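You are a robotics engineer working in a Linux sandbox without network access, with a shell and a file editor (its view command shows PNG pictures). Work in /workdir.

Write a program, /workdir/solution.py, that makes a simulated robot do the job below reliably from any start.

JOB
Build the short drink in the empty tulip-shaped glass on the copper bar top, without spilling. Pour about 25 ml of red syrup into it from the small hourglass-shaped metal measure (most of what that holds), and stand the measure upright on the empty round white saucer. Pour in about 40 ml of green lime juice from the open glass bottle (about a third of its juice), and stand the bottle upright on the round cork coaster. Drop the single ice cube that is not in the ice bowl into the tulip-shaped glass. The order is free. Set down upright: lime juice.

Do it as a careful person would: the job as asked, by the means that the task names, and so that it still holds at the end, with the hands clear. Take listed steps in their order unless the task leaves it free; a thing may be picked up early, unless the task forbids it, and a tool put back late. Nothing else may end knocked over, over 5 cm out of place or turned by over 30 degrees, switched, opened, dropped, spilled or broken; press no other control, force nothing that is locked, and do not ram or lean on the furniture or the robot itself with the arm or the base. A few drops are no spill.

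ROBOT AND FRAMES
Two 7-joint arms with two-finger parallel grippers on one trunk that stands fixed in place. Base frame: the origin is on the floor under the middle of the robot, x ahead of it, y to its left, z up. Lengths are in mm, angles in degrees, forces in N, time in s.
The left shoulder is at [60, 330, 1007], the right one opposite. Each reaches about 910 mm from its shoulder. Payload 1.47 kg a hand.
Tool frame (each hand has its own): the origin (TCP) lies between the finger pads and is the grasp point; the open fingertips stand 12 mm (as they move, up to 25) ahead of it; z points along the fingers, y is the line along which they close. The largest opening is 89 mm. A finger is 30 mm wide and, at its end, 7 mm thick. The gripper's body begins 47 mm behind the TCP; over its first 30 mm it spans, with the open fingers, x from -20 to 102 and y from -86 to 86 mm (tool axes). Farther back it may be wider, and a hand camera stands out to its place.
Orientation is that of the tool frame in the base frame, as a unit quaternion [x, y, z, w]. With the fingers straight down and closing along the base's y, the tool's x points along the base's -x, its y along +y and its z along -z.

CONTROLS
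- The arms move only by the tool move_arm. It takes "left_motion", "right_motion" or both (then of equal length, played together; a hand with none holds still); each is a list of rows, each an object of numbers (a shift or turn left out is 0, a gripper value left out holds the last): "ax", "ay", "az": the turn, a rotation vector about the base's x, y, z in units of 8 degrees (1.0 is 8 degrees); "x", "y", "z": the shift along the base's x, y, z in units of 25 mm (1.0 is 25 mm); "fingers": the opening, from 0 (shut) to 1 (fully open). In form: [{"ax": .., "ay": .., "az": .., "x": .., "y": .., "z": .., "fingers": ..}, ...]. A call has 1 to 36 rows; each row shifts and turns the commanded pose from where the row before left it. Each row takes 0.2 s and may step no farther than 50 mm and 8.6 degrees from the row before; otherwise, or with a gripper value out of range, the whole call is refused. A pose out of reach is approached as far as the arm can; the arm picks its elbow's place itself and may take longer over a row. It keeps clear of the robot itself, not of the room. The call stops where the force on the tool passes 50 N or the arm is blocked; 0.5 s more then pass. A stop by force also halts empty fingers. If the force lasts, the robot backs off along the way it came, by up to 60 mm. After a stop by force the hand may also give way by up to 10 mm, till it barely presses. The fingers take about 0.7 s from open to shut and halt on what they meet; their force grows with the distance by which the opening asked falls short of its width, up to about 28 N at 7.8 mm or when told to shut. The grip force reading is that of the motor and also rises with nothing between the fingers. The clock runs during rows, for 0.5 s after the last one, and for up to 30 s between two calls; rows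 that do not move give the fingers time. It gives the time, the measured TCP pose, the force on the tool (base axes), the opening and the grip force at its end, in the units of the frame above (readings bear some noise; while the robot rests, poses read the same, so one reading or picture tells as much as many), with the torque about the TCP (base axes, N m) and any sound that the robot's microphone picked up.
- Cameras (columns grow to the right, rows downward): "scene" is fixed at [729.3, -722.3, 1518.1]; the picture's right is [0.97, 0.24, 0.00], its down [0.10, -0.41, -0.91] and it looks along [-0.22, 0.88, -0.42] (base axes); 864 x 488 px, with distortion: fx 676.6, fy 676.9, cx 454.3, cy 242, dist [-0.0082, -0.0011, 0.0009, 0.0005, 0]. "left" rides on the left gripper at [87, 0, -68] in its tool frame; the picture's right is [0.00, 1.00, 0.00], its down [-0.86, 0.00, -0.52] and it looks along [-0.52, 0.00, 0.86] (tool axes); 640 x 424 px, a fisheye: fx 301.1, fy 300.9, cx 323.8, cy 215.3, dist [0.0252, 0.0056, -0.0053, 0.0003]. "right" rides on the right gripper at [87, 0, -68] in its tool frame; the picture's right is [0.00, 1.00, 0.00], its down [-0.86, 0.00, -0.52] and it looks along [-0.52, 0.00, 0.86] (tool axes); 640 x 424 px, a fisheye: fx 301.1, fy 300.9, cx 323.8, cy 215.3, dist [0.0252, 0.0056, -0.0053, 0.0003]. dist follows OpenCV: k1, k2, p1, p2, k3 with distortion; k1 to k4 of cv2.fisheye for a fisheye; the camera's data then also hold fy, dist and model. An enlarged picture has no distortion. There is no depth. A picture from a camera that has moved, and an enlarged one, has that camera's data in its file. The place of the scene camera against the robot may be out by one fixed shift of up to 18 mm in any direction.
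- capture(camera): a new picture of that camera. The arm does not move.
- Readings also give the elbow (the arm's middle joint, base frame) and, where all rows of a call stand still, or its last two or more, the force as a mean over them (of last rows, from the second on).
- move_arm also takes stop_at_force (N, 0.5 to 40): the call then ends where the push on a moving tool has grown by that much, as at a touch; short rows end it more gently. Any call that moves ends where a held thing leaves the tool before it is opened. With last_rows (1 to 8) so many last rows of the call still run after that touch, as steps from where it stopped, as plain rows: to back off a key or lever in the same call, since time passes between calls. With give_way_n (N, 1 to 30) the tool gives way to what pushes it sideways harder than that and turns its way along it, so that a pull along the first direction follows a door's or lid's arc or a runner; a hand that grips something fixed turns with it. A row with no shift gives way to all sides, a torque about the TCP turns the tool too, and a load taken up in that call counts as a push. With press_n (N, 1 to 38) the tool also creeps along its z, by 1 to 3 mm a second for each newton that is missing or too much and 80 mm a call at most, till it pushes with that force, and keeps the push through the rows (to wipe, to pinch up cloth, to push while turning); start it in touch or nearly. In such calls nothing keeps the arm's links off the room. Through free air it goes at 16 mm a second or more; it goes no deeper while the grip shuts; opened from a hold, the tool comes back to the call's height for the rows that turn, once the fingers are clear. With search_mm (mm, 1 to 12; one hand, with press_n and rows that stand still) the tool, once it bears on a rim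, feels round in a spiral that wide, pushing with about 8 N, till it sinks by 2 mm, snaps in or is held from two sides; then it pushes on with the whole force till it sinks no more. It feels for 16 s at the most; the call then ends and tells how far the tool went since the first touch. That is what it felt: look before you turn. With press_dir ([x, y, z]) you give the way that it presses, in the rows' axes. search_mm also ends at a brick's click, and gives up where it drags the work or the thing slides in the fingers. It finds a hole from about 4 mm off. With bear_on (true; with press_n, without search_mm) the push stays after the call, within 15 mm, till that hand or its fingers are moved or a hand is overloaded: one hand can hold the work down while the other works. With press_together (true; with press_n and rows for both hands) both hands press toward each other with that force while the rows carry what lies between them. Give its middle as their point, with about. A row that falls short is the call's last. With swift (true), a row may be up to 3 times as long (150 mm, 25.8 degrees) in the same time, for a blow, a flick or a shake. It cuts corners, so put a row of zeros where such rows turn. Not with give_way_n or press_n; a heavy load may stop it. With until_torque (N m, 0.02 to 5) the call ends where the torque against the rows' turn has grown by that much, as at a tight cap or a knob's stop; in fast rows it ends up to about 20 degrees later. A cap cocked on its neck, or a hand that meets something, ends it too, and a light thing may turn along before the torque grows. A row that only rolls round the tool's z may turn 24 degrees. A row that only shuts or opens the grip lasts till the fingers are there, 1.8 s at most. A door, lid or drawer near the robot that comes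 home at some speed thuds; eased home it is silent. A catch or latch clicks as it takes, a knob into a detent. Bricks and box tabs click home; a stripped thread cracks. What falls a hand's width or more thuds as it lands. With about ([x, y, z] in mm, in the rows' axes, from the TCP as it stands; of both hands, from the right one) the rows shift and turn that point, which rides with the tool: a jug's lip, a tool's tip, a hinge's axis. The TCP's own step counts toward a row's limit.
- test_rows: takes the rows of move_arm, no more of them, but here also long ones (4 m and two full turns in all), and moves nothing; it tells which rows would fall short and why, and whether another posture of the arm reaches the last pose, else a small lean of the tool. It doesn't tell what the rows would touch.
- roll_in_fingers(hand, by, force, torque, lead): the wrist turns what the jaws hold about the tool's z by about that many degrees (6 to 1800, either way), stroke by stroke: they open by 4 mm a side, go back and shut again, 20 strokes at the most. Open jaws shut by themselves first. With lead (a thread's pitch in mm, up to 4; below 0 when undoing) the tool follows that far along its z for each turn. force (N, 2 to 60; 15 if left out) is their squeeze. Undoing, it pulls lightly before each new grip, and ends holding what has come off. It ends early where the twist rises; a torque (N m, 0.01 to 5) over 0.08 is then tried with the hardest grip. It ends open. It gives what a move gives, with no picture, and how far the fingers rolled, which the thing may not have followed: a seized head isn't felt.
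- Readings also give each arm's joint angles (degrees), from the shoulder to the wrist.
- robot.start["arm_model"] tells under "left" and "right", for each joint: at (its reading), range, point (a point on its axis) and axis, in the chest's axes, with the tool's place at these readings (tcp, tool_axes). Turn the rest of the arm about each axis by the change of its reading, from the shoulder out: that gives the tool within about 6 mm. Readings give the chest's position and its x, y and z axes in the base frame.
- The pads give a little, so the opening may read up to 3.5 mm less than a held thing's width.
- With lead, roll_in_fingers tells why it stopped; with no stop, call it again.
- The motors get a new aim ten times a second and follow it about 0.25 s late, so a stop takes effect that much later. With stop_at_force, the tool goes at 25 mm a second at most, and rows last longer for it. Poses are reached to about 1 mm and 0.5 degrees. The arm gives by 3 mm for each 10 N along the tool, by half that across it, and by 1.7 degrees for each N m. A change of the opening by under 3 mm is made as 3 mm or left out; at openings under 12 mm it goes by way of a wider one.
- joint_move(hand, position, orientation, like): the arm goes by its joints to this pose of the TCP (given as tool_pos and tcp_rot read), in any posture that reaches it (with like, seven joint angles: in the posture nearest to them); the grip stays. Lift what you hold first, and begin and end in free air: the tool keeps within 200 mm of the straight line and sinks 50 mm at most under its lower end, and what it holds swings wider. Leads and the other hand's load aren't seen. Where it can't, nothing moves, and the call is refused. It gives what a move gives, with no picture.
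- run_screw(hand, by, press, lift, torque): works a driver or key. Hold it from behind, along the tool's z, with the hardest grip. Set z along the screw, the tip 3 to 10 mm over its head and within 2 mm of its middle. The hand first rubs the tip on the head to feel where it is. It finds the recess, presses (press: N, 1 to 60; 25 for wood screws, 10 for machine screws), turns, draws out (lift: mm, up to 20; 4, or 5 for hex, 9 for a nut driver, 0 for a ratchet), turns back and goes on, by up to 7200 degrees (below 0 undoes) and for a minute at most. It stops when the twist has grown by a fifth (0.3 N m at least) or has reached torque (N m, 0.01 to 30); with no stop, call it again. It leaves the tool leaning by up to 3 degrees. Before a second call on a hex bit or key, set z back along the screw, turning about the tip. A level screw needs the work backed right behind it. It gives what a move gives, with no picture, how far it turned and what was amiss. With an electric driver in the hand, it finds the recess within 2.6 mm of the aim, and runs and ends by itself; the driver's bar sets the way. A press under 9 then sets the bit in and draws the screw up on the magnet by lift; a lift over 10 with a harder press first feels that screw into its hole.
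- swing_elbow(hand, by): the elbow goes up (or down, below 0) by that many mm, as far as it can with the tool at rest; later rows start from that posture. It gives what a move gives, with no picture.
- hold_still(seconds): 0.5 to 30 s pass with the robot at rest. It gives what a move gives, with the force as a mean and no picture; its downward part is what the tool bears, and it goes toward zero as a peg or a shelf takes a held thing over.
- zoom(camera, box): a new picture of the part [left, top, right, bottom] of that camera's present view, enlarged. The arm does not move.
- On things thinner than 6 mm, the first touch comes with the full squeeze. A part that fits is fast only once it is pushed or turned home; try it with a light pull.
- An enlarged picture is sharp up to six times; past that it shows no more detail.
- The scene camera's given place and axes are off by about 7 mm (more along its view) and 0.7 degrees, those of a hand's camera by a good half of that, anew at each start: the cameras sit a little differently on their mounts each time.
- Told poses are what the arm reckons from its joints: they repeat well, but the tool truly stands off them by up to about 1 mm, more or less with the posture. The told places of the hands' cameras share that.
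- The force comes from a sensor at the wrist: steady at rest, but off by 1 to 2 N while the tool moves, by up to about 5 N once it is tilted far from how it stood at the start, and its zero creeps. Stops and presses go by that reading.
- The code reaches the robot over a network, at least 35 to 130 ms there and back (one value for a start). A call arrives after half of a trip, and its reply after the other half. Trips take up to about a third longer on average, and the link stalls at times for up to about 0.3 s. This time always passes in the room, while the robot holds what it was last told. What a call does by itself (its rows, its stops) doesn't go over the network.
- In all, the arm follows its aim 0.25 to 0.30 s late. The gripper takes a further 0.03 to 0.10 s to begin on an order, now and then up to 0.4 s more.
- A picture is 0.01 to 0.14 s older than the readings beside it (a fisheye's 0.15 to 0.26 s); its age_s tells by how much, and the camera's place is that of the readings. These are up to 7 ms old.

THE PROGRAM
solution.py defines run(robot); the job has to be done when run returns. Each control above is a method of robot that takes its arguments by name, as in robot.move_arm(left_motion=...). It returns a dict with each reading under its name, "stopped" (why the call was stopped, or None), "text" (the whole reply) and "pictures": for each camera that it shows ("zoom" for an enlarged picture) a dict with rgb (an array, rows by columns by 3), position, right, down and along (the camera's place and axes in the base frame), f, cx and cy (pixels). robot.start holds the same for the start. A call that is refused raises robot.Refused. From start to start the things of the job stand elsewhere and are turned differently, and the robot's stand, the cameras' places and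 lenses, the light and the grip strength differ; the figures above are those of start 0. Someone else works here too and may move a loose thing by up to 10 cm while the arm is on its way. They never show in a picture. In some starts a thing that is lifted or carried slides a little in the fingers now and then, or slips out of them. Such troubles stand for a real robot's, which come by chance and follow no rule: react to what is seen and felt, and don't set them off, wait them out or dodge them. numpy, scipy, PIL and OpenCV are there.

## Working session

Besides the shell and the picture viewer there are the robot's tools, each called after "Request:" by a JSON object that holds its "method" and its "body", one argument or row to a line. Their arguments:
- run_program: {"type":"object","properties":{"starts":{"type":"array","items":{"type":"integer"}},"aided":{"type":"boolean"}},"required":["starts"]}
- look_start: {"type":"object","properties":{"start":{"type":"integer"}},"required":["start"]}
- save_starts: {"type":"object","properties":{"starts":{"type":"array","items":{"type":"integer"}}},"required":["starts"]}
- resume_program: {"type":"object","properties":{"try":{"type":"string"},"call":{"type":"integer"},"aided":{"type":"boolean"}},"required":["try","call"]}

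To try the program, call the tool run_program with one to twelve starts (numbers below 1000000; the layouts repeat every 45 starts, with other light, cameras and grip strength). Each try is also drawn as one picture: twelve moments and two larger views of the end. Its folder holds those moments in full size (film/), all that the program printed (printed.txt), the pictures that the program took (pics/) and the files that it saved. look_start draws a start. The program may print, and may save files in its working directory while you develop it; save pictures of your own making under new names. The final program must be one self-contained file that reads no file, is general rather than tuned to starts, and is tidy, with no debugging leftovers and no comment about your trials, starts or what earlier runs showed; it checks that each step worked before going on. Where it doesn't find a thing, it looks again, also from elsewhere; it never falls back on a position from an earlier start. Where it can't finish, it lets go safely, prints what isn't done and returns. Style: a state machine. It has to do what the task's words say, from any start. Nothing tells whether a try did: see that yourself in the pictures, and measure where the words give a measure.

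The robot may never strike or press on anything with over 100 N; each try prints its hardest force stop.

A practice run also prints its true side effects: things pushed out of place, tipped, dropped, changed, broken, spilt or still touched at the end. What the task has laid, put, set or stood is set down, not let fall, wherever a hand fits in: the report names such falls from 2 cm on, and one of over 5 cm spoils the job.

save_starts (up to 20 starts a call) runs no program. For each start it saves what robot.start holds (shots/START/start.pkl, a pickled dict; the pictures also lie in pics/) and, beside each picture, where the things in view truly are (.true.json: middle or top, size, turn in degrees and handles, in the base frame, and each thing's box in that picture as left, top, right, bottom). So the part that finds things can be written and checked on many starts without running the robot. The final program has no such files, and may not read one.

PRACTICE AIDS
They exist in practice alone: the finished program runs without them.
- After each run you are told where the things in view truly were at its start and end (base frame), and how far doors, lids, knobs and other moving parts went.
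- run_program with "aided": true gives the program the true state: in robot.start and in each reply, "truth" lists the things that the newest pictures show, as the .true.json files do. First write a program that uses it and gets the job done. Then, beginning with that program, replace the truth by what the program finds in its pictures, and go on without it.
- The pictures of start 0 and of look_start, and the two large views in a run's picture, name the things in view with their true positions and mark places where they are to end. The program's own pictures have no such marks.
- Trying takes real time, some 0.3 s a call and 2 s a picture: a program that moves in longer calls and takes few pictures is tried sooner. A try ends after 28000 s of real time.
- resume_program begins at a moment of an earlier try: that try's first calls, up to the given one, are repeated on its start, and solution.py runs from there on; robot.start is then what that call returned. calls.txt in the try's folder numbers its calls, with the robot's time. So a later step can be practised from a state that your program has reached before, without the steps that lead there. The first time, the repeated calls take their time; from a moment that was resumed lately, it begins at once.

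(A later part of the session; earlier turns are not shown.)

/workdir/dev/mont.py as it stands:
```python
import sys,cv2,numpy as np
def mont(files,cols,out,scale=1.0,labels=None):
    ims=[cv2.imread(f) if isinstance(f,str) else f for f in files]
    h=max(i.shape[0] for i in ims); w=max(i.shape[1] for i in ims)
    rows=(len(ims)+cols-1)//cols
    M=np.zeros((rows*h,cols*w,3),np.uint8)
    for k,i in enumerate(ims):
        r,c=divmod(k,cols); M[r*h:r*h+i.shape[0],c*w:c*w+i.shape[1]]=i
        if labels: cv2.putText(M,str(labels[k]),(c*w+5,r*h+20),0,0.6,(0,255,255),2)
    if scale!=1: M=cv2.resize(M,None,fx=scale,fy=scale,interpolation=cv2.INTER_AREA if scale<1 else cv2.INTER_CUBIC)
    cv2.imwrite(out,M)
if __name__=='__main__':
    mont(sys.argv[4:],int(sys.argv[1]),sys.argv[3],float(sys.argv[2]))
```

```bash
cd /workdir; cat parts/d_plan.py
```

```text
# ---------------------------------------------------------------- planning

LIP_GAP = 9.0           # room kept between the rim of the glass and what is above it
HOVER = 25.0            # height over the support at which carrying starts and ends
MOVE_COST, POUR_COST = 8.0, 2.0
SHARES = np.linspace(0, 1, 9)[:, None, None]


class Batch(dict):
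    """Candidate plans: equally long arrays by name, with the posture "q" and the "cost" so far."""

    def __len__(self):
        return len(self["cost"])

    @classmethod
    def join(cls, batches):
        batches = [batch for batch in batches if len(batch)]
        if not batches:
            return cls(cost=np.zeros(0))
        return cls({name: np.concatenate([batch[name] for batch in batches]) for name in batches[0]})

    def take(self, index):
        return Batch({name: values[index] for name, values in self.items()})

    def best(self, count=1):
        return self.take(np.argsort(self["cost"])[:count])

    def draw(self, count, rng):
        """So many candidates drawn from these, the cheap ones more often."""
        weights = np.exp((self["cost"].min() - self["cost"]) / 1.5)
        return self.take(rng.choice(len(self), count, p=weights / weights.sum()))


def pose_path(keys, counts):
    """Tool paths through key poses (place, orientation), with so many steps from each to the next."""
    places, rots = [], []
    for (p0, r0), (p1, r1), count in zip(keys, keys[1:], counts):
        s = np.linspace(0, 1, count + 1)[1:, None]
        places.append(p0[:, None] + s * (p1 - p0)[:, None])
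        rots.append(turn(s * turn_between(r0, r1)[:, None]) @ r0[:, None])
    return np.concatenate(places, 1), np.concatenate(rots, 1)


def upright_pose(plans, foot, yaw):
    """The tool pose that has the held vessel upright with its foot there."""
    rot = tool_axes(yaw, plans["pitch"])
    return foot - apply(rot, plans["foot"]), rot


def held_points(plans, points):
    """Points of the held vessel, in the tool frame."""
    return plans["foot"][:, None] + points @ tool_axes(0.0, plans["pitch"])


def carry_keys(plans, name):
    """Key poses of a carry: the start, over the start, half way, over the end, the end."""
    feet, yaws = np.moveaxis(plans[name + "_feet"], 1, 0), plans[name + "_yaws"].T
    return [upright_pose(plans, foot, yaw) for foot, yaw in zip(feet, yaws)]


def pour_poses(plans, vessel, glass, tilts):
    """Tool poses that tip the vessel about its lip, which stays as low over the glass as it can."""
    shape = SHAPES[vessel]
    upright = tool_axes(plans["pour_yaw"], plans["pitch"])
    toward = heading(plans["pour_yaw"] + plans["pour_side"])
    lip = plans["foot"] + apply(np.swapaxes(upright, 1, 2), shape.height * UP + shape.rim * toward)
    (hand, radii), skin = hand_balls(plans["width"]), held_points(plans, shape.skin(14.0, 8))
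    points = np.concatenate([hand, skin], 1) - lip[:, None]
    radii = np.r_[radii, np.zeros(skin.shape[1])] + LIP_GAP
    grid = np.arange(0.0, 106.0, 7.0)

    def tipped(angles):
        return turn(np.asarray(angles)[:, None] * np.cross(UP, toward)[:, None]) @ upright[:, None]

    def short(angles):
        return np.interp(angles, *np.transpose(POURS[vessel].lip_path))[:, None] * toward[:, None]

    spots = points[:, None] @ np.swapaxes(tipped(grid), 2, 3) - short(grid)[:, :, None]
    beside = np.maximum(np.hypot(spots[..., 0], spots[..., 1]) - SHAPES["glass"].rim, 0)
    over = np.where(beside < radii, np.sqrt(np.maximum(radii ** 2 - beside ** 2, 0)) - spots[..., 2], 0).max(-1)
    over = np.maximum(over, -spots[..., hand.shape[1]:, 2].min(-1) - 30.0)
    over = np.maximum.accumulate(over[:, ::-1], 1)[:, ::-1]
    weights = np.array([np.interp(tilts, grid, row) for row in np.eye(len(grid))])
    lips = glass + SHAPES["glass"].height * UP - short(tilts) + (over @ weights)[..., None] * UP
    rots = tipped(tilts)
    return lips - apply(rots, lip[:, None]), rots


class Planner:
    """Tries many ways to do a step with one arm and keeps those that get through."""

    def __init__(self, arm, room, effort=1.0, hint=None):
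        self.arm, self.rng, self.room, self.effort, self.hint = arm, arm.rng, room, effort, hint

    def count(self, usual):
        return int(usual * self.effort)

    def choose(self, plans, name, drawn, scatter=0.0):
        """Records drawn choices; a third of the candidates stay near the choice of an earlier plan."""
        if self.hint is not None and name in self.hint:
            near = len(drawn) // 3
            noise = self.rng.normal(0, 1, drawn[:near].shape).T * np.linspace(0, 1, near)
            drawn[:near] = self.hint[name][0] + noise.T * scatter
        plans[name] = drawn
        return drawn

    def postures(self, plans, place, rot, room, q=None):
        """Gives each candidate a free posture for its tool pose, near q if given; drops those without one."""
        near = np.linalg.norm(place - 247.0 * rot[:, :, 2] - self.arm.shoulder, axis=1) < 730.0
        plans = plans.take(near)
        if not len(plans):
            return plans
        seeds = None if q is None else np.tile(q, (len(plans), 1))
        plans["q"], found = self.arm.solve(place[near], rot[near], seeds)
        plans = plans.take(found)
        return plans.take(room.spare(self.arm, plans["q"], plans["opening"]) > 0)

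    def trace(self, q, places, rots, opening, room, load):
        """The postures at the ends of tool paths, and the cost of each path: infinite if it is barred."""
        alive, q = np.arange(len(q)), q.copy()
        spare, strain = np.full(len(q), np.inf), np.zeros(len(q))
        for i in range(0, places.shape[1], 3):
            if not len(alive):
                break
            postures, effort = self.arm.follow(q[alive], places[alive, i:i + 3], rots[alive, i:i + 3])
            free = room.spare(self.arm, postures, opening[alive, None], None if load is None else load[alive, None])
            q[alive], strain[alive] = postures[:, -1], np.maximum(strain[alive], effort)
            spare[alive] = np.minimum(spare[alive], free.min(1))
            alive = alive[(spare[alive] > 0) & (strain[alive] < 1)]
        cost = np.full(len(q), np.inf)
        cost[alive] = 3.0 * np.exp(-spare[alive] / 10.0) + 2.0 * strain[alive] ** 2
        return q, cost

    def along(self, plans, places, rots, opening, room, load=None, keep=None):
        """Moves the candidates along their tool paths; drops those that do not get through.

        With `keep`, so many of the best are tried again with the elbow a little off to either side.
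        """
        q, cost = self.trace(plans["q"], places, rots, opening, room, load)
        kept = np.argsort(plans["cost"] + cost)[:np.isfinite(cost).sum()][:keep]
        if keep and len(kept):
            for by in (-3.0, 3.0):
                twin, again = self.trace(self.arm.swung(plans["q"][kept], by), places[kept], rots[kept], opening[kept],
                                         room, None if load is None else load[kept])
                drift = np.linalg.norm(twin - q[kept], axis=1)
                cost[kept] += np.where(np.isfinite(again), 3.0 * np.clip(drift - 0.1, 0, 0.6), 2.5)
        return Batch(plans, q=q, cost=plans["cost"] + cost).take(kept)

    def hand_gaps(self, plans, name, opening, yaw, way):
        """The least room that the hand leaves a thing, whose foot is at the origin, along straight ways."""
        place, rot = upright_pose(plans, np.zeros(3), yaw)
        hand, radii = hand_balls(opening)
        spots = place[:, None] + hand @ np.swapaxes(rot, 1, 2) + way[..., None, :]
        return (SHAPES[name].distance(np.zeros(3), spots, hollow=name == "glass") - radii).min((0, 2)) - 3.0

    def grasps(self, name, for_task):
        """Ways to take hold of a thing and to lift it."""
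        return Batch.join([self.grasps_with(name, grip) for grip in TASKS[name].grips if grip.suits or not for_task])

    def grasps_with(self, name, grip):
        count, foot, room = self.count(4000), self.room.things[name], self.room.without(name)
        lowest, pitch, ahead, opening, slope = (self.rng.uniform(*span, count) for span in
                                                (grip.lowest, grip.pitch, grip.ahead, grip.opening, (0, 90)))
        up = tool_axes(0.0, pitch)[:, 2]
        height = lowest + np.minimum(15.0 / (up[:, 0] + 1e-6), (fingertip(grip.width) - ahead) / (1e-6 - up[:, 2]))
        yaw = bearing(foot - self.arm.shoulder) + self.rng.uniform(-1, 1, count) * (105.0 + 0.8 * pitch)
        if name == "cube":
            yaw = self.room.cube_yaw + 90.0 * np.round((yaw - self.room.cube_yaw) / 90.0)
            slope = np.maximum(slope, 50.0)
        plans = Batch(cost=(ahead - grip.ahead[0]) / 12.0 + grip.cost, pitch=pitch, opening=opening,
                      width=np.full(count, grip.width), foot=ahead[:, None] * UP - height[:, None] * up, grasp_yaw=yaw,
                      way_in=-(70.0 + 0.3 * slope)[:, None] * heading(yaw, slope))
        gap = self.hand_gaps(plans, name, opening, yaw, SHARES * plans["way_in"])
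        plans["cost"] += 1.5 * np.exp(-gap / 3.0)
        plans = plans.take(gap > 0)
        plans = self.postures(plans, *upright_pose(plans, foot, plans["grasp_yaw"]), room)
        if not len(plans):
            return plans
        plans["grasp_q"] = plans["q"]
        place, rot = upright_pose(plans, foot, plans["grasp_yaw"])
        path = pose_path([(place, rot), (place + plans["way_in"], rot)], [6])
        plans = self.along(plans, *path, plans["opening"], room, keep=600)
        plans["ready_q"], plans["q"] = plans["q"], plans["grasp_q"]
        plans["cost"] += self.arm.cramp(plans["ready_q"])
        return self.lifts(plans, name)

    def approaches(self, plans, name, q):
        """Checks a planned grasp, and the lift after it, from the posture that the arm really has."""
        place, rot = upright_pose(plans, self.room.things[name], plans["grasp_yaw"])
        path = pose_path([(place + plans["way_in"], rot), (place, rot)], [6])
        plans = Batch(plans, q=np.tile(q, (len(plans), 1)), cost=np.zeros(len(plans)))
        return self.lifts(self.along(plans, *path, plans["opening"], self.room.without(name)), name)

    def lifts(self, plans, name):
        plans["at"], plans["yaw"] = np.tile(self.room.things[name] + HOVER * UP, (len(plans), 1)), plans["grasp_yaw"]
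        place, rot = upright_pose(plans, plans["at"], plans["yaw"])
        return self.along(plans, place[:, None], rot[:, None], plans["width"], self.room.without(name))

    def carry(self, plans, step, name, end, end_yaw):
        """Adds a way to carry the thing upright: up, across and down to the foot place `end`."""
        count, start, start_yaw = len(plans), plans["at"], plans["yaw"]
        level = self.choose(plans, step + "_level", self.rng.choice([0.0, 135.0, 195.0, 230.0], count), 15.0)
        pulls = self.choose(plans, step + "_pulls", self.rng.choice([0.0, 0.0, 0.0, 30.0, 70.0, 140.0], (count, 2)), 10.0)
        veers = self.choose(plans, step + "_veers", self.rng.normal(0, 25, (count, 2)), 8.0)
        ends = np.stack([start, end], 1)
        vias = ends + pulls[..., None] * heading(bearing(self.arm.shoulder - ends) + veers)
        vias[..., 2] = np.maximum(level + TABLE, ends[..., 2].max(1))[:, None]
        plans[step + "_feet"] = np.stack([start, vias[:, 0], vias.mean(1), vias[:, 1], end], 1)
        plans[step + "_yaws"] = start_yaw[:, None] + (end_yaw - start_yaw)[:, None] * [0.0, 0.0, 0.5, 1.0, 1.0]
        plans["at"], plans["yaw"] = end, end_yaw
        plans["cost"] += np.abs(pulls).sum(1) / 500.0 + np.abs(end_yaw - start_yaw) / 200.0 + level / 1000.0
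        load = held_points(plans, SHAPES[name].skin(30.0, 8))
        return self.along(plans, *pose_path(carry_keys(plans, step), [6, 9, 9, 6]), plans["width"],
                          self.room.without(name), load, keep=100)

    def pours(self, plans, name):
        """Adds ways to bring the held vessel to the glass, tip it and right it again."""
        if not len(plans):
            return plans
        count, glass = self.count(700), self.room.things["glass"]
        plans = plans.draw(count, self.rng)
        yaw = self.choose(plans, "pour_yaw", bearing(glass - self.arm.shoulder) + self.rng.uniform(-80, 80, count), 8.0)
        plans["pour_yaw"] = plans["yaw"] + wrap(yaw - plans["yaw"])
        sides = POURS[name].sides
        plans["cost"] += [sides[side] for side in self.choose(plans, "pour_side", self.rng.choice(list(sides), count))]
        place, rot = pour_poses(plans, name, glass, [0.0])
        plans = self.carry(plans, "pour", name, place[:, 0] + apply(rot[:, 0], plans["foot"]), plans["pour_yaw"])
        return self.tips(plans, name)

    def tips(self, plans, name):
        if not len(plans):
            return plans
        plans["pour_q"] = plans["q"]
        path = pour_poses(plans, name, self.room.things["glass"], np.linspace(0, POURS[name].most_tilt, 13)[1:])
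        load = held_points(plans, SHAPES[name].skin(30.0, 8))
        plans = self.along(plans, *path, plans["width"], self.room.without(name, "glass"), load, keep=100)
        plans["q"] = plans["pour_q"]
        return plans

    def set_downs(self, plans, name, spot=None):
        """Adds ways to carry the thing to its stand, or else to a spot, and to draw the hand back there."""
        if not len(plans):
            return plans
        count, task = self.count(1500), TASKS[name]
        plans = plans.draw(count, self.rng)
        middle = self.room.things[task.stand] if spot is None else spot
        outward = bearing(middle - self.arm.shoulder)
        swing = self.rng.uniform(-1, 1, count) * self.rng.choice([12.0, 40.0, 110.0], count)
        yaw = plans["yaw"] + wrap(self.choose(plans, "stand_yaw", outward + swing, 6.0) - plans["yaw"])
        slope = np.clip(self.choose(plans, "out_slope", self.rng.uniform(0, 90, count), 8.0), 0, 90)
        short = self.choose(plans, "short", self.rng.choice([0.0, task.stand_slack], count)) * (spot is None)
        height = self.rng.uniform(*task.stand_heights, count) * (spot is None)
        plans["stand_yaw"], plans["stand_at"] = yaw, middle - short[:, None] * heading(outward) + height[:, None] * UP
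        if name == "cube" and spot is None:
            plans["way_out"], plans["release"] = np.tile(60.0 * UP, (count, 1)), plans["width"] + 8.0
            gap = self.hand_gaps(plans, task.stand, plans["release"], yaw, height[:, None] * UP + SHARES * plans["way_out"])
            plans["cost"] += (height - task.stand_heights[0]) / 8.0
        else:
            plans["way_out"], plans["release"] = -(70.0 + 0.3 * slope)[:, None] * heading(yaw, slope), plans["opening"]
            gap = self.hand_gaps(plans, name, plans["release"], yaw, SHARES * plans["way_out"])
        plans["cost"] += short / 5.0 + 1.5 * np.exp(-gap / 3.0)
        place, rot = upright_pose(plans, plans["stand_at"], yaw)
        room = self.room.without(name, task.stand) if spot is None else self.room.without(name)
        hand, radii = hand_balls(plans["release"])
        fits = (room.distance(place[:, None] + hand @ np.swapaxes(rot, 1, 2)) - radii).min(1) > 4.0
        near = np.linalg.norm(place - 247.0 * rot[:, :, 2] - self.arm.shoulder, axis=1) < 724.0
        plans = plans.take((gap > 0) & fits & near)
        if not len(plans):
            return plans
        over = plans["stand_at"].copy()
        over[:, 2] = np.maximum(over[:, 2] + HOVER, middle[2] + SHAPES[task.stand].height * (spot is None) + 16.0)
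        plans = self.carry(plans, "stand", name, over, plans["stand_yaw"])
        if not len(plans):
            return plans
        place, rot = upright_pose(plans, plans["stand_at"], plans["stand_yaw"])
        path = pose_path([(place + HOVER * UP, rot), (place, rot), (place + plans["way_out"], rot)], [2, 4])
        return self.along(plans, *path, plans["release"], room, keep=40)


def parking_spots(room, count):
    """Free spots on the bar top, well apart, where a thing can be stood for a while."""
    places = np.array(list(room.things.values()))
    low, high = places.min(0), places.max(0)
    grid = on_table(np.stack(np.meshgrid(np.arange(low[0], min(high[0], 790.0), 10.0),
                                         np.arange(low[1] - 40.0, high[1] + 40.0, 10.0)), -1).reshape(-1, 2))
    fixed = room.without(*TASKS)
    free = np.min([fixed.distance(grid + height * UP) for height in (4.0, 18.0, 80.0)], 0)
    merit = np.minimum(fixed.distance(grid + 70.0 * UP), 105.0) - np.abs(grid[:, 0] - 560.0) / 10.0
    merit[free < 55.0] = -np.inf
    spots = []
    while len(spots) < count and np.isfinite(merit.max()):
        spots.append(grid[np.argmax(merit)])
        merit[np.linalg.norm(grid - spots[-1], axis=1) < 90.0] = -np.inf
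    return spots


@dataclass
class Move:
    """One hold of a thing: taken up, perhaps poured from, and let go at its stand or at a spot."""
    name: str
    pours: bool
    spot: np.ndarray = None
    hand: str = None
    plan: Batch = None


def plan_moves(arms, room, parked, to_pour, to_stand, effort=1.0, budget=70):
    """The cheapest series of moves that does what is left (lazy best-first search); None if there is none."""
    spots, known, order = parking_spots(room, 6), {}, itertools.count()

    def work_out(move, places):
        options = []
        for hand in HANDS:
            planner = Planner(arms[hand], replace(room, things=places, other=parked[OTHER[hand]]), effort)
            key = (hand, move.name, move.pours, *(tuple(foot) for foot in places.values()))
            if key not in known:
                known[key] = planner.grasps(move.name, move.pours)
                known[key] = planner.pours(known[key], move.name) if move.pours else known[key]
            plans = planner.set_downs(known[key], move.name, move.spot)
            if len(plans):
                options.append((plans["cost"].min(), hand, plans.best()))
        cost, move.hand, move.plan = min(options, default=(None, None, None))
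        return cost

    def estimate(paid, pours, stands):
        return paid + 1.5 * (MOVE_COST * len(stands) + POUR_COST * len(pours))

    queue = [(0.0, next(order), 0.0, [], room.things, set(to_pour), set(to_stand))]
    while queue and budget > 0:
        _, _, paid, moves, places, pours, stands = heapq.heappop(queue)
        if moves and moves[-1].plan is None:
            move, budget = moves[-1], budget - 1
            cost = work_out(move, places)
            if cost is not None:
                places = {**places, move.name: move.plan["stand_at"][0]}
                pours = pours - {move.name} if move.pours else pours
                stands = stands - {move.name} if move.spot is None else stands
                paid += cost + MOVE_COST - 4.0
                heapq.heappush(queue, (estimate(paid, pours, stands), next(order), paid, moves, places, pours, stands))
            continue
        if not stands:
            return moves
        for name in (name for name in TASKS if name in stands):
            held = sum(move.name == name for move in moves)
            others = [foot for other, foot in places.items() if other != name]
            free = [spot for spot in spots if held < 2 and np.linalg.norm(spot - others, axis=1).min() > 110.0]
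            options = [(0.0, Move(name, name in pours))]
            for rank, spot in enumerate(free):
                options += [(MOVE_COST + rank + (not pour), Move(name, pour, spot)) for pour in {False, name in pours}]
            for extra, move in options:
                heapq.heappush(queue, (estimate(paid, pours, stands) + extra, next(order), paid,
                                       moves + [move], places, pours, stands))
    return None
```

```bash
cd /workdir; cat parts/e_rig.py parts/f_view.py
```

```text
# ---------------------------------------------------------------- moving the robot

PLUMB = np.radians(8.0)     # joint moves do not stop where the upper arm is more upright than this
CAMERA_AT = np.array([87.0, 0.0, -68.0])
CAMERA_DIP = 31.0       # the hand camera looks this much below the fingers
CAMERA_AXES = np.array([[0.0, 1.0, 0.0], [-0.857, 0.0, -0.515], [-0.515, 0.0, 0.857]])    # right, down, along


@dataclass(frozen=True)
class Pace:
    """Limits of a move; a degree of turn counts for `lever` mm."""
    speed: float
    acceleration: float
    lever: float


BRISK, CAREFUL, BRIMFUL = Pace(200.0, 600.0, 6.0), Pace(70.0, 250.0, 4.0), Pace(130.0, 150.0, 5.0)


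def joint_route(arm, room, start, goal, opening, barred):
    """Postures that lead from start to goal by free, straight joint moves, wide of the barred ones."""
    ends = room.spare(arm, np.array([start, goal]), opening)
    least = min(ends.min() - 1.0, 0.0)

    def price(a, b, steps=24):
        a, b = np.broadcast_arrays(a, b)
        postures = a[:, None] + np.linspace(0, 1, steps)[:, None] * (b - a)[:, None]
        spare = room.spare(arm, postures, opening)
        for q in barred:
            wide = 0.8 * min(np.linalg.norm(q - start), np.linalg.norm(q - goal), 0.7)
            spare[np.linalg.norm(postures - q, axis=-1) < wide] = -np.inf
        length = np.linalg.norm((b - a) * [1.5, 1.5, 1.0, 1.0, 0.5, 0.6, 0.3], axis=1)
        return np.where(spare.min(1) > least, length * (1 + 6.0 * np.exp(-np.maximum(spare, -50.0) / 15.0).mean(1)) + 0.1, np.inf)

    for spread in (0.3, 0.5, 0.8):
        share = arm.rng.choice([0.0, 0.25, 0.5, 0.75, 1.0], (500, 1))
        vias = start + share * (goal - start) + arm.rng.normal(0, spread, (500, 7)) * arm.rng.uniform(0.2, 1, (500, 1))
        vias = np.clip(vias, arm.low + 0.15, arm.high - 0.15)
        vias = np.r_[[start, goal], vias[(room.spare(arm, vias, opening) > 20.0) & (np.abs(vias[:, 1]) > PLUMB)][:200]]
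        out, home = price(start, vias), price(vias, goal)
        out[0] = home[1] = 0.0
        apart = np.linalg.norm(vias[:, None] - vias, axis=-1)
        first, last = np.unravel_index(np.argsort((out[:, None] + apart + home).ravel())[:300], apart.shape)
        total = out[first] + np.where(first == last, 0.0, price(vias[first], vias[last])) + home[last]
        for i in np.argsort(total)[:10]:
            route = np.array([start, vias[first[i]], vias[last[i]], goal])
            if np.isfinite(total[i]) and np.isfinite(price(route[:-1], route[1:], 160)).all():
                return route
    return None


class Rig:
    """The robot with its latest readings, and moves that are smooth and checked."""

    ROW_TIME, MOST_ROWS = 0.2, 36

    def __init__(self, robot):
        self.robot, self.state, self.rng = robot, dict(robot.start), np.random.default_rng(0)
        chest = np.array(robot.start["chest position"])
        self.arms = {hand: Arm(robot.start["arm_model"][hand], chest, self.rng) for hand in HANDS}

    def call(self, control, **arguments):
        try:
            reply = getattr(self.robot, control)(**arguments)
        except self.robot.Refused as refusal:
            raise Trouble(f"{control} was refused: {refusal}")
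        self.state.update(reply)
        return reply

    def pose(self, hand):
        return np.array(self.state[f"{hand}_tool_pos"]), Rotation.from_quat(self.state[f"{hand}_tcp_rot"]).as_matrix()

    def joints(self, hand):
        return np.radians(self.state[f"{hand}_joint angles"])

    def opening(self, hand):
        return self.state[f"{hand}_grip_width"]

    def outline(self, hand):
        return self.arms[hand].outline(self.joints(hand))

    def weight(self, hand, seconds=2.0):
        """The downward force on the tool, with the sensor's offset."""
        return -self.call("hold_still", seconds=seconds)[f"{hand}_mean force"][2]

    def play(self, hand, places, rots, **options):
        """One row to each of these tool poses; tells why the call stopped, if it did."""
        place, rot = self.pose(hand)
        shifts = np.diff(np.r_[[place], places], axis=0) / 25.0
        turns = turn_between(np.r_[[rot], rots[:-1]], rots) / 8.0
        rows = [dict(zip(("x", "y", "z", "ax", "ay", "az"), row)) for row in np.c_[shifts, turns].tolist()]
        return self.call("move_arm", **{f"{hand}_motion": rows}, **options)["stopped"]

    def glide(self, hand, places, rots, pace):
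        """Moves through these tool poses, easing in at the start and out at the end."""
        place, rot = self.pose(hand)
        places, rots = np.r_[[place], places], np.r_[[rot], rots]
        shifts, turns = np.diff(places, axis=0), turn_between(rots[:-1], rots[1:])
        marks = np.r_[0, np.cumsum(np.sqrt((shifts ** 2 + (pace.lever * turns) ** 2).sum(1)) + 1e-6)]
        parts = int(marks[-1] * 1.5 / pace.speed / (self.ROW_TIME * self.MOST_ROWS)) + 1
        length = marks[-1] / parts
        seconds = max(1.5 * length / pace.speed, np.sqrt(6.0 * length / pace.acceleration))
        s = np.linspace(0, 1, int(np.clip(np.ceil(seconds / self.ROW_TIME), 1, self.MOST_ROWS)) + 1)[1:]
        for part in range(parts):
            at = np.interp((part + s * s * (3 - 2 * s)) * length, marks, np.arange(len(marks)))
            leg = np.minimum(at.astype(int), len(shifts) - 1)
            share = (at - leg)[:, None]
            path = places[leg] + share * shifts[leg], turn(share * turns[leg]) @ rots[leg]
            stopped = self.play(hand, *path)
            place, rot = self.pose(hand)
            if stopped or np.linalg.norm(place - path[0][-1]) > 5.0 or np.linalg.norm(turn_between(rot, path[1][-1])) > 3.0:
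                raise Trouble(f"the {hand} arm did not get through: {stopped or 'out of reach'}")

    def shift(self, hand, by, pace):
        place, rot = self.pose(hand)
        self.glide(hand, [place + by], [rot], pace)

    def fingers(self, hand, *openings):
        """Takes the fingers through these openings, one to a row."""
        rows = [{"fingers": float(np.clip(opening / MAX_OPENING, 0, 1))} for opening in openings]
        self.call("move_arm", **{f"{hand}_motion": rows})

    def travel(self, hand, goal, room):
        """Takes the empty hand to a posture, by short joint moves along a free route."""
        arm, barred = self.arms[hand], []
        for _ in range(6):
            route = joint_route(arm, room, self.joints(hand), goal, self.opening(hand), barred)
            if route is None:
                break
            stops = []
            for a, b in zip(route, route[1:]):
                steps = int(np.ceil(np.abs((b - a) / self.JOINT_STEP).max()))
                between = np.linspace(a, b, steps + 1)[1:-1]
                stops += [*between[np.abs(between[:, 1]) > PLUMB], b][:steps]
            for q in stops:
                if self.joint_step(hand, q) > 45.0:
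                    barred.append(q)
                    break
            else:
                return
        raise Trouble(f"no free way for the {hand} arm")

    JOINT_STEP = np.radians([30.0, 30.0, 30.0, 30.0, 40.0, 40.0, 60.0])

    def joint_step(self, hand, q):
        """One joint move; tells how far the arm ends from the posture that was asked for."""
        arm = self.arms[hand]
        points, _, place, rot = arm.forward(q)
        try:
            stopped = self.call("joint_move", hand=hand, position=place.tolist(), like=np.degrees(q).tolist(),
                                orientation=Rotation.from_matrix(rot).as_quat().tolist())["stopped"]
        except Trouble:
            return np.inf
        if stopped:
            raise Trouble(f"the {hand} arm was stopped: {stopped}")
        reached = self.joints(hand)
        return max(np.linalg.norm(arm.forward(reached)[0] - points, axis=1).max(), 60.0 * np.abs(reached - q).max())


def camera_postures(arm, room, q, eyes, gaze_yaw, gaze_pitch, roll, cost):
    """Free postures, the best first, that put the hand's camera at one of these places and directions."""
    rot = turn(roll[:, None] * heading(gaze_yaw, gaze_pitch)) @ tool_axes(gaze_yaw, gaze_pitch - CAMERA_DIP)
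    place = eyes - rot @ CAMERA_AT
    plans, planner = Batch(cost=cost, eye=eyes, opening=np.full(len(cost), MAX_OPENING)), Planner(arm, room)
    plans = Batch.join([planner.postures(plans, place, rot, room, near) for near in (None, q)])
    if len(plans):
        play = np.minimum(plans["q"] - arm.low, arm.high - plans["q"]).min(1)
        plans["cost"] = (plans["cost"] + np.linalg.norm(plans["q"] - q, axis=1) + np.exp((0.2 - play) / 0.15)
                         + arm.cramp(plans["q"])
                         + 3.0 * np.exp(-room.spare(arm, plans["q"], MAX_OPENING) / 20.0))
    return plans.best(5)
# ---------------------------------------------------------------- pictures

GRAIN = 1.2     # pixels to a mm, at the most, at which outlines are sought


class View:
    """A picture with the place and lens of its camera, and the parts of it that the robot hides."""

    def __init__(self, picture, camera, balls):
        self.camera, self.rgb = camera, picture["rgb"]
        self.told = np.array(picture["position"]), np.array([picture[axis] for axis in ("right", "down", "along")])
        self.position, self.axes = self.told
        self.focal = np.array([picture["f"], picture.get("fy", picture["f"])])
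        self.centre = np.array([picture["cx"], picture["cy"]])
        self.fisheye = picture.get("model") == "fisheye"
        self.dist = np.array(picture.get("dist", np.zeros(5)), float)
        self.logs = np.log(self.rgb.astype(np.float32) + 12.0)
        self.balls = balls
        self.clear = self.clear_of(balls)

    def mount(self, error):
        """Corrects the told pose by a turn (degrees) and a shift, both in the camera's own axes."""
        position, axes = self.told
        self.position, self.axes = position + error[3:] @ axes, turn(error[:3]).T @ axes
        return self

    def project(self, points):
        local = (points - self.position) @ self.axes.T
        off = np.maximum(np.hypot(local[..., 0], local[..., 1]), 1e-9)
        if self.fisheye:
            angle = np.minimum(np.arctan2(off, local[..., 2]), 1.5)
            reach = angle * np.polyval(np.r_[self.dist[3::-1], 1.0], angle * angle)
        else:
            slope = np.minimum(off / np.maximum(local[..., 2], 1e-9), 2.0)
            reach = slope * np.polyval(np.r_[self.dist[1::-1], 1.0], slope * slope)
        return local[..., :2] * (reach / off)[..., None] * self.focal + self.centre

    def rays(self, pixels):
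        """Directions of pixels in the camera's own axes."""
        flat = (pixels - self.centre) / self.focal
        angle = reach = np.maximum(np.linalg.norm(flat, axis=-1, keepdims=True), 1e-9)
        for _ in range(5 * self.fisheye):
            angle = reach / np.polyval(np.r_[self.dist[3::-1], 1.0], angle * angle)
        angle = angle if self.fisheye else np.arctan(reach)
        return np.concatenate([flat * np.sin(angle) / reach, np.cos(angle)], -1)

    def on_plane(self, rays, height=0.0):
        rays = rays @ self.axes
        return self.position + rays * (TABLE + height - self.position[2]) / rays[..., 2:]

    def clear_of(self, balls):
        """1 where the picture shows the room, 0 where one of these balls or the edge of the lens hides it."""
        rows, columns = self.rgb.shape[:2]
        rays = self.rays(np.stack(np.meshgrid(np.arange(0.5, columns, 2), np.arange(0.5, rows, 2)), -1))
        local = (balls[:, :3] - self.position) @ self.axes.T
        away = np.linalg.norm(local, axis=1)
        outside = away > balls[:, 3] + 5.0
        limits = np.sqrt(1 - (balls[outside, 3] / away[outside]) ** 2)
        clear = (rays @ unit(local[outside]).T < limits).all(-1) & (rays[..., 2] > np.cos(np.radians(58.0)))
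        if self.camera in HANDS:
            clear &= rays[..., 1] < 0.6 * rays[..., 2]      # the body of the gripper
        return cv2.resize(clear.astype(np.float32), (columns, rows))

    def sample(self, image, points):
        """Values of an image of this view at points in the room; 0 outside of it."""
        pixels = self.project(points).astype(np.float32)
        return cv2.remap(image, pixels.reshape(len(pixels), -1, 2), None, cv2.INTER_LINEAR).reshape(
            points.shape[:-1] + image.shape[2:])


def blur(image, sigma):
    return cv2.GaussianBlur(image, (0, 0), sigma)


def edge_field(logs):
    """Edges as vectors at twice the angle of their normal, nearly 1 long where they stand out."""
    logs = blur(logs, 0.6)
    across, along = cv2.Sobel(logs, -1, 0, 1, scale=0.125), cv2.Sobel(logs, -1, 1, 0, scale=0.125)
    parts = across ** 2 - along ** 2, 2 * across * along, across ** 2 + along ** 2
    tensor = blur(np.stack([part.mean(-1) for part in parts], -1), 0.8)
    return tensor[..., :2] / (tensor[..., 2] + 0.7 * blur(tensor[..., 2], 3.5) + 0.016 ** 2)[..., None]


def plane_grid(low, high, cell):
    """Points on the bar top; x grows with the row and y with the column."""
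    return on_table(np.stack(np.meshgrid(*(np.arange(a, b, cell) for a, b in zip(low, high)), indexing="ij"), -1))


def mount_errors(views):
    """How each hand camera sits off its told pose, from the pattern of the bar top seen from many places."""
    cell, half, reach = 1.5, 16, 10
    grid = plane_grid((TABLE_FRONT, -650.0), (1050.0, 650.0), cell)
    errors, sizes = np.zeros((2, 6)), np.array([0.4, 0.4, 0.4, 4.0, 4.0, 4.0])
    for _ in range(2):
        patterns, merits, sightings = [], [], []
        for view in views:
            view.mount(errors[HANDS.index(view.camera)])
            grey = view.sample(view.logs.mean(-1), grid)
            pattern = blur(grey, 1.0) - blur(grey, 4.0)
            patterns.append(pattern / np.sqrt(blur(pattern ** 2, 5.0) + 1e-5))
            bare = view.sample(view.clear, grid) * (np.abs(pattern) < 0.12)
            whole = cv2.erode(bare, np.ones((2 * half + 1, 2 * half + 1))) > 0.99
            merits.append(whole * unit(view.position - grid)[..., 2])
        margin = half + reach
        for row, column in itertools.product(*(range(margin, size - margin, 20) for size in grid.shape[:2])):
            merit = np.array([merit[row, column] for merit in merits])
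            first, *others = np.argsort(-merit)[:max((merit > 0.55).sum(), 1)]
            patch = patterns[first][row - half:row + half + 1, column - half:column + half + 1]
            for other in others:
                window = patterns[other][row - margin:row + margin + 1, column - margin:column + margin + 1]
                match, shift = peak(cv2.matchTemplate(window, patch, cv2.TM_CCOEFF_NORMED))
                if match > 0.55:
                    spot = grid[row, column]
                    sightings += [(first, spot), (other, spot + np.r_[cell * (shift - reach), 0.0])]
        if len(sightings) < 60:
            raise Trouble("the bar top shows too little pattern")
        index, spots = (np.array(part) for part in zip(*sightings))
        rays = {i: (spots[index == i] - view.position) @ view.axes.T for i, view in enumerate(views)}

        def misfit(x):
            for i, view in enumerate(views):
                spots[index == i] = view.mount(x.reshape(2, 6)[HANDS.index(view.camera)]).on_plane(rays[i])
            return np.r_[(spots[::2] - spots[1::2])[:, :2].ravel(), (x.reshape(2, 6) / sizes).ravel()]

        for scale in (3.0, 0.7):
            fit = optimize.least_squares(misfit, errors.ravel(), loss="cauchy", f_scale=scale)
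            errors = fit.x.reshape(2, 6)
    return dict(zip(HANDS, errors))


def peak(scores):
    """The highest score and its place, to a fraction of a cell."""
    index = np.array(np.unravel_index(np.argmax(scores), scores.shape))
    top, place = scores[tuple(index)], index.astype(float)
    for axis, step in enumerate(np.eye(scores.ndim, dtype=int)):
        if 0 < index[axis] < scores.shape[axis] - 1:
            before, after = scores[tuple(index - step)], scores[tuple(index + step)]
            place[axis] += (after - before) / (4 * top - 2 * before - 2 * after + 1e-9)
    return float(top), place


def outline_match(view, name, feet, rots):
    """How well a picture shows the lines of a thing in each of these nearby poses, and what share of them is in sight."""
    foot, rot = feet[len(feet) // 2], rots[len(rots) // 2]
    points, directions = SHAPES[name].lines((view.position - foot) @ rot)
    spots = foot + points @ rot.T
    run = view.project(spots + 0.1 * directions @ rot.T) - view.project(spots)
    twice = 2 * np.arctan2(-run[:, 1], run[:, 0])
    shrink = min(1.0, GRAIN * np.linalg.norm(spots.mean(0) - view.position) / view.focal[0])
    edges = cv2.resize(edge_field(cv2.resize(view.logs, None, fx=shrink, fy=shrink, interpolation=cv2.INTER_AREA)),
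                       view.clear.shape[::-1])
    seen = view.sample(view.clear, spots[None])[0] > 0.99
    if not seen.any():
        return np.zeros(len(feet)), 0.0
    found = view.sample(edges, feet[:, None] + points[seen] @ np.swapaxes(rots, 1, 2))
    return (found[..., 0] * np.cos(twice[seen]) + found[..., 1] * np.sin(twice[seen])).mean(1), seen.mean()


def fit_pose(views, name, pose_of, spans):
    """The parameters, within these (reach, step) spans, of the pose that the pictures show best, and its match."""
    axes = [step * np.arange(-round(reach / step), round(reach / step) + 1) for reach, step in spans]
    grid = np.stack(np.meshgrid(*axes, indexing="ij"), -1)
    matches, shares = zip(*(outline_match(view, name, *pose_of(grid.reshape(-1, len(spans)))) for view in views))
    match, index = peak((np.dot(shares, matches) / max(sum(shares), 0.3)).reshape(grid.shape[:-1]))
    return grid.reshape(-1, len(spans))[0] + index * [step for _, step in spans], match


def fit_standing(views, name, foot, yaw=0.0, reach=9.0, yaw_reach=12.0):
    """The foot and the turn of a thing that stands near this place, and how well the pictures show it there."""
    def pose_of(x):
        return foot + x * [1.0, 1.0, 0.0], turn((yaw + x[:, 2:]) * UP)

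    x, match = fit_pose(views, name, pose_of, [(reach, 1.0), (reach, 1.0), (yaw_reach * (name == "cube"), 3.0)])
    return foot + x * [1.0, 1.0, 0.0], yaw + x[2], match
```

```bash
cd /workdir; cat parts/g_survey.py; cat /tmp/b.py; cat dev/env.py
```

```text
# ---------------------------------------------------------------- what stands on the bar top

COPPER, WHITE, CORK, LIME = (0.0, 0.0, 0.0), (-0.33, -0.35, 0.36), (-0.15, -0.05, 0.25), (-0.22, -0.02, -0.06)


@dataclass(frozen=True)
class Look:
    """How a thing is known from above. Tints are log(red/green), log(green/blue) and half the log brightness."""
    ring: tuple         # height and radius of its plainest rim
    tints: tuple        # (height, radius, tint against the bar top) of circles on or round it
    least: float        # score from which it counts as found


LOOKS = {
    "glass": Look((110, 34), ((105, 20, COPPER),), 0.19),
    "measure": Look((88, 21.5), (), 0.24),
    "bottle": Look((169, 24), ((169, 14, COPPER), (14, 18, LIME)), 0.17),
    "cube": Look((25, 14), ((22, 7, WHITE), (0, 34, COPPER)), 0.15),
    "coaster": Look((6, 50), ((6, 35, CORK),), 0.3),
    "saucer": Look((20, 74.5), ((12, 55, WHITE),), 0.35),
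}


class Sweep:
    """Lays the edges of many views on level planes; they add up only at the height where they truly are."""

    CELL, LOW, SHAPE = 2.0, np.array([280.0, -780.0]), (400, 790)
    HEIGHTS = np.arange(0.0, 270.0, 4.0)

    def __init__(self, views):
        self.views, self.layers, self.corners = views, [], []
        for view in views:
            grid = plane_grid(view.position[:2] - 680.0, view.position[:2] + 680.0, self.CELL)
            clear = cv2.erode(view.sample(view.clear, grid), np.ones((3, 3))) > 0.99
            left, top, width, height = cv2.boundingRect(clear.astype(np.uint8))
            grid, clear = (part[top:top + height + 1, left:left + width + 1] for part in (grid, clear))
            edges = edge_field(view.sample(view.logs, grid))
            self.layers.append(np.dstack([edges, np.ones(clear.shape, np.float32)]) * clear[..., None])
            self.corners.append(grid[0, 0, :2])
        middle = plane_grid((450.0, -500.0), (900.0, 500.0), 10.0)
        self.copper = {hand: np.median(np.concatenate([view.sample(view.logs, middle)[view.sample(view.clear, middle) > 0.99]
                                                       for view in views if view.camera == hand]), 0) for hand in HANDS}

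    def _mapping(self, i, height):
        eye = self.views[i].position
        scale = (eye[2] - TABLE) / (eye[2] - TABLE - height)
        offset = (eye[:2] + (self.LOW - eye[:2]) * scale - self.corners[i]) / self.CELL
        return np.array([[scale, 0.0, offset[1]], [0.0, scale, offset[0]]])

    def _laid(self, layer, i, height):
        return cv2.warpAffine(layer, self._mapping(i, height), self.SHAPE[::-1], flags=cv2.INTER_LINEAR | cv2.WARP_INVERSE_MAP)

    def total(self, height):
        """The sum of the edges on this plane, and the number of views that show each spot."""
        total = sum(self._laid(layer, i, height) for i, layer in enumerate(self.layers))
        return total[..., :2], total[..., 2]

    def rings(self, height, radius):
        """How clearly a level ring of this size shows round each spot."""
        edges, count = self.total(height)
        reach = int(radius / self.CELL) + 4
        x, y = np.mgrid[-reach:reach + 1, -reach:reach + 1] * self.CELL
        band, twice = np.exp(-((np.hypot(x, y) - radius) / 2.0) ** 2), 2 * np.arctan2(y, x)
        return sum(cv2.filter2D(edges[..., i] / (count + 2.0), -1, band * wave(twice) / band.sum())
                   for i, wave in enumerate((np.cos, np.sin)))

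    def tint(self, points):
        """The usual tint that the steeper views show at these points."""
        logs = [view.sample(view.logs, points[None])[0][(view.sample(view.clear, points[None])[0] > 0.99)
                                                        & (unit(view.position - points)[:, 2] > 0.6)]
                - self.copper[view.camera] for view in self.views]
        logs = np.concatenate(logs) @ np.array([[1, -1, 0], [0, 1, -1], [1 / 6, 1 / 6, 1 / 6]]).T
        return np.median(logs, 0) if len(logs) else np.full(3, np.inf)

    def find(self, name, stands=()):
        """The foot and the turn of a thing that stands on the bar top or on one of these stands; None if it is not seen."""
        look, best = LOOKS[name], (LOOKS[name].least, None)
        for base in (0.0, STAND_HEIGHT)[:1 + bool(stands)]:
            rings = self.rings(look.ring[0] + base, look.ring[1])
            for _ in range(5):
                clarity, index = peak(rings)
                cv2.circle(rings, (int(index[1]), int(index[0])), 15, 0.0, -1)
                foot = on_table(self.LOW + index * self.CELL, base)
                top = foot + look.ring[0] * UP
                views = [view for view in self.views if view.sample(view.clear, np.array([[foot, top]])).min() > 0.99]
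                if not views or any(np.linalg.norm(foot - stand) < 35.0 for stand in stands) != (base > 0):
                    continue
                views.sort(key=lambda view: np.linalg.norm(view.position - top))
                fitted, yaw, match = fit_standing(views[:6], name, foot, reach=4.0, yaw_reach=45.0)
                amiss = sum(np.sum((self.tint(foot + z * UP + r * heading(np.arange(0, 360, 20.0))) - tint) ** 2)
                            for z, r, tint in look.tints)
                score = (clarity + match) / 2 * np.exp(-amiss / 0.45 ** 2)
                if score > best[0]:
                    best = score, ((foot + fitted) / 2, yaw)
        return best[1]

    def clutter(self, things):
        """The height of all but these things, on the grid of the room; what no view shows counts as tall."""
        strength, counts = self.agreement()
        front = np.argmax(np.median(strength[0, :130, 190:-190], 1)) + 6       # the near edge of the bar top
        solid = strength > 0.8
        solid[self.HEIGHTS < 14.0] = solid[:, :front] = False
        level, row, column = np.nonzero(solid)
        points = on_table(self.LOW + np.c_[row, column] * self.CELL, self.HEIGHTS[level])
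        solid[solid] = np.all([SHAPES[name].distance(foot, points) > 12.0 for name, foot in things.items()], 0)
        clusters = ndimage.label(ndimage.maximum_filter(solid, (3, 4, 4)))[0][solid]
        solid[solid] = np.bincount(clusters)[clusters] >= 60
        tops = np.zeros(self.SHAPE, np.float32)
        for level, height in enumerate(self.HEIGHTS):
            rims = cv2.morphologyEx(solid[level:].any(0).astype(np.uint8), cv2.MORPH_CLOSE, np.ones((7, 7)))
            holes = ndimage.label(rims == 0)[0]
            tops[(rims > 0) | (np.bincount(holes.ravel()) < 2500)[holes]] = height * 1.12
        tops[front:][counts[4, front:] < 2] = TALLEST
        rows, columns = (np.round((axis - low) / self.CELL).astype(int) for axis, low in zip(Room.GRID, self.LOW))
        heights = cv2.dilate(tops, np.ones((2, 2)))[np.ix_(rows.clip(0, self.SHAPE[0] - 1), columns.clip(0, self.SHAPE[1] - 1))]
        return np.minimum(heights, TALLEST)

    def agreement(self):
        """For each height, how well the views agree on edges; each edge counts only where it fits best."""
        strengths, counts = [], []
        for height in self.HEIGHTS:
            edges, count = self.total(height)
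            counts.append(count.astype(np.uint8))
            strengths.append(np.linalg.norm(edges, axis=-1) / np.sqrt(count + 2.0))
        rivals = []
        for i, layer in enumerate(self.layers):
            best = np.zeros(layer.shape[:2], np.float32)
            for height, strength in zip(self.HEIGHTS, strengths):
                np.maximum(best, cv2.warpAffine(strength, self._mapping(i, height), best.shape[::-1]), out=best)
            rivals.append(np.dstack([layer[..., :2], best]))
        for height, strength, count in zip(self.HEIGHTS, strengths, counts):
            laid = (self._laid(layer, i, height) for i, layer in enumerate(rivals))
            edges = sum(part[..., :2] * (strength > 0.85 * part[..., 2])[..., None] for part in laid)
            strength[:] = np.linalg.norm(edges, axis=-1) / np.sqrt(count + 2.0)
        return np.array(strengths), np.array(counts)
exec(open('/workdir/dev/env.py').read())
ims=[]
for run in sys.argv[1:]:
    d=np.load(f'/tmp/agree_{run}.npz'); T=surveyed(run)[1]; sw=Sweep.__new__(Sweep); sw.agreement=lambda:(d['A'].astype(np.float32),d['C'])
    t=time.time(); H=sw.clutter(true_things(T)); print(run,time.time()-t); np.save(f'/tmp/H_{run}.npy',H)
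    im=cv2.applyColorMap((H*255/270).astype(np.uint8),cv2.COLORMAP_TURBO); im[H<1]=255
    im=cv2.resize(im,None,fx=2,fy=2,interpolation=cv2.INTER_NEAREST)
    for k,t in T.items():
        c=t['centre']; cv2.circle(im,(int((c[1]+802)/2),int((c[0]-198)/2)),int(max(t['size'][:2])/4),(0,0,0),1)
    ims.append(im[::-1,::-1].copy())
mont(ims,2,'view/a.png',labels=sys.argv[1:])
import pickle,sys,time,glob; sys.path.insert(0,'/workdir/dev')
for f in sorted(glob.glob('/workdir/parts/*.py')): exec(compile(open(f).read(),f,'exec'))
from mont import mont
np.set_printoptions(precision=1,suppress=True,linewidth=180)
NAMES={'glass':'tulip glass','measure':'spirit measure','bottle':'lime juice bottle','cube':'ice cube','coaster':'coaster','saucer':'saucer'}
def shots(run): return pickle.load(open(f'/workdir/runs/{run}/shots.pkl','rb'))
def surveyed(run): return pickle.load(open(f'/workdir/runs/{run}/survey.pkl','rb'))
def true_heights(T,m=3):
    H=np.zeros((len(Room.GRID[0]),len(Room.GRID[1])))
    for k,t in T.items():
        if isinstance(k,tuple) and t.get('foot_top_z',[0,0])[1]>TABLE:
            c=t['centre']; r=max(t['size'][:2])/2
            H=np.maximum(H,(t['foot_top_z'][1]-TABLE)*(np.hypot(Room.GRID[0][:,None]-c[0],Room.GRID[1]-c[1])<r+m))
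    return H
def true_things(T): return {k:np.r_[T[v]['centre'][:2],T[v]['foot_top_z'][0]] for k,v in NAMES.items()}
_ARMS={}
def arms_of(st):
    if not _ARMS: _ARMS.update({h:Arm(st['arm_model'][h],np.array(st['chest position']),np.random.default_rng(0)) for h in HANDS})
    return _ARMS
def to_view(s,arms):
    balls=[]
    for h in HANDS:
        c,r,_,_=arms[h].body(s['joints'][h],s.get('openings',{}).get(h,89.))
        if h==s['hand']:
            p,R=s['pose']; hb,hr=hand_balls(s.get('openings',{}).get(h,89.)); c[len(Arm.LINKS):]=p+hb@R.T
            keep=np.ones(len(r),bool); keep[len(Arm.LINKS):len(Arm.LINKS)+2]=False; c,r=c[keep],r[keep]
        balls.append(np.c_[c,r+2])
    return View(s,s['hand'],np.concatenate(balls))
def load_views(run):
    views,T,st=surveyed(run); arms=arms_of(st)
    return [to_view(s,arms) for s in views],T,st
import os
def calibrated(run):
    V,T,st=load_views(run); f=f'/workdir/runs/{run}/mount.pkl'
    if not os.path.exists(f): pickle.dump(mount_errors(V),open(f,'wb'))
    E=pickle.load(open(f,'rb'))
    return [v.mount(E[v.camera]) for v in V],T,st,E
```

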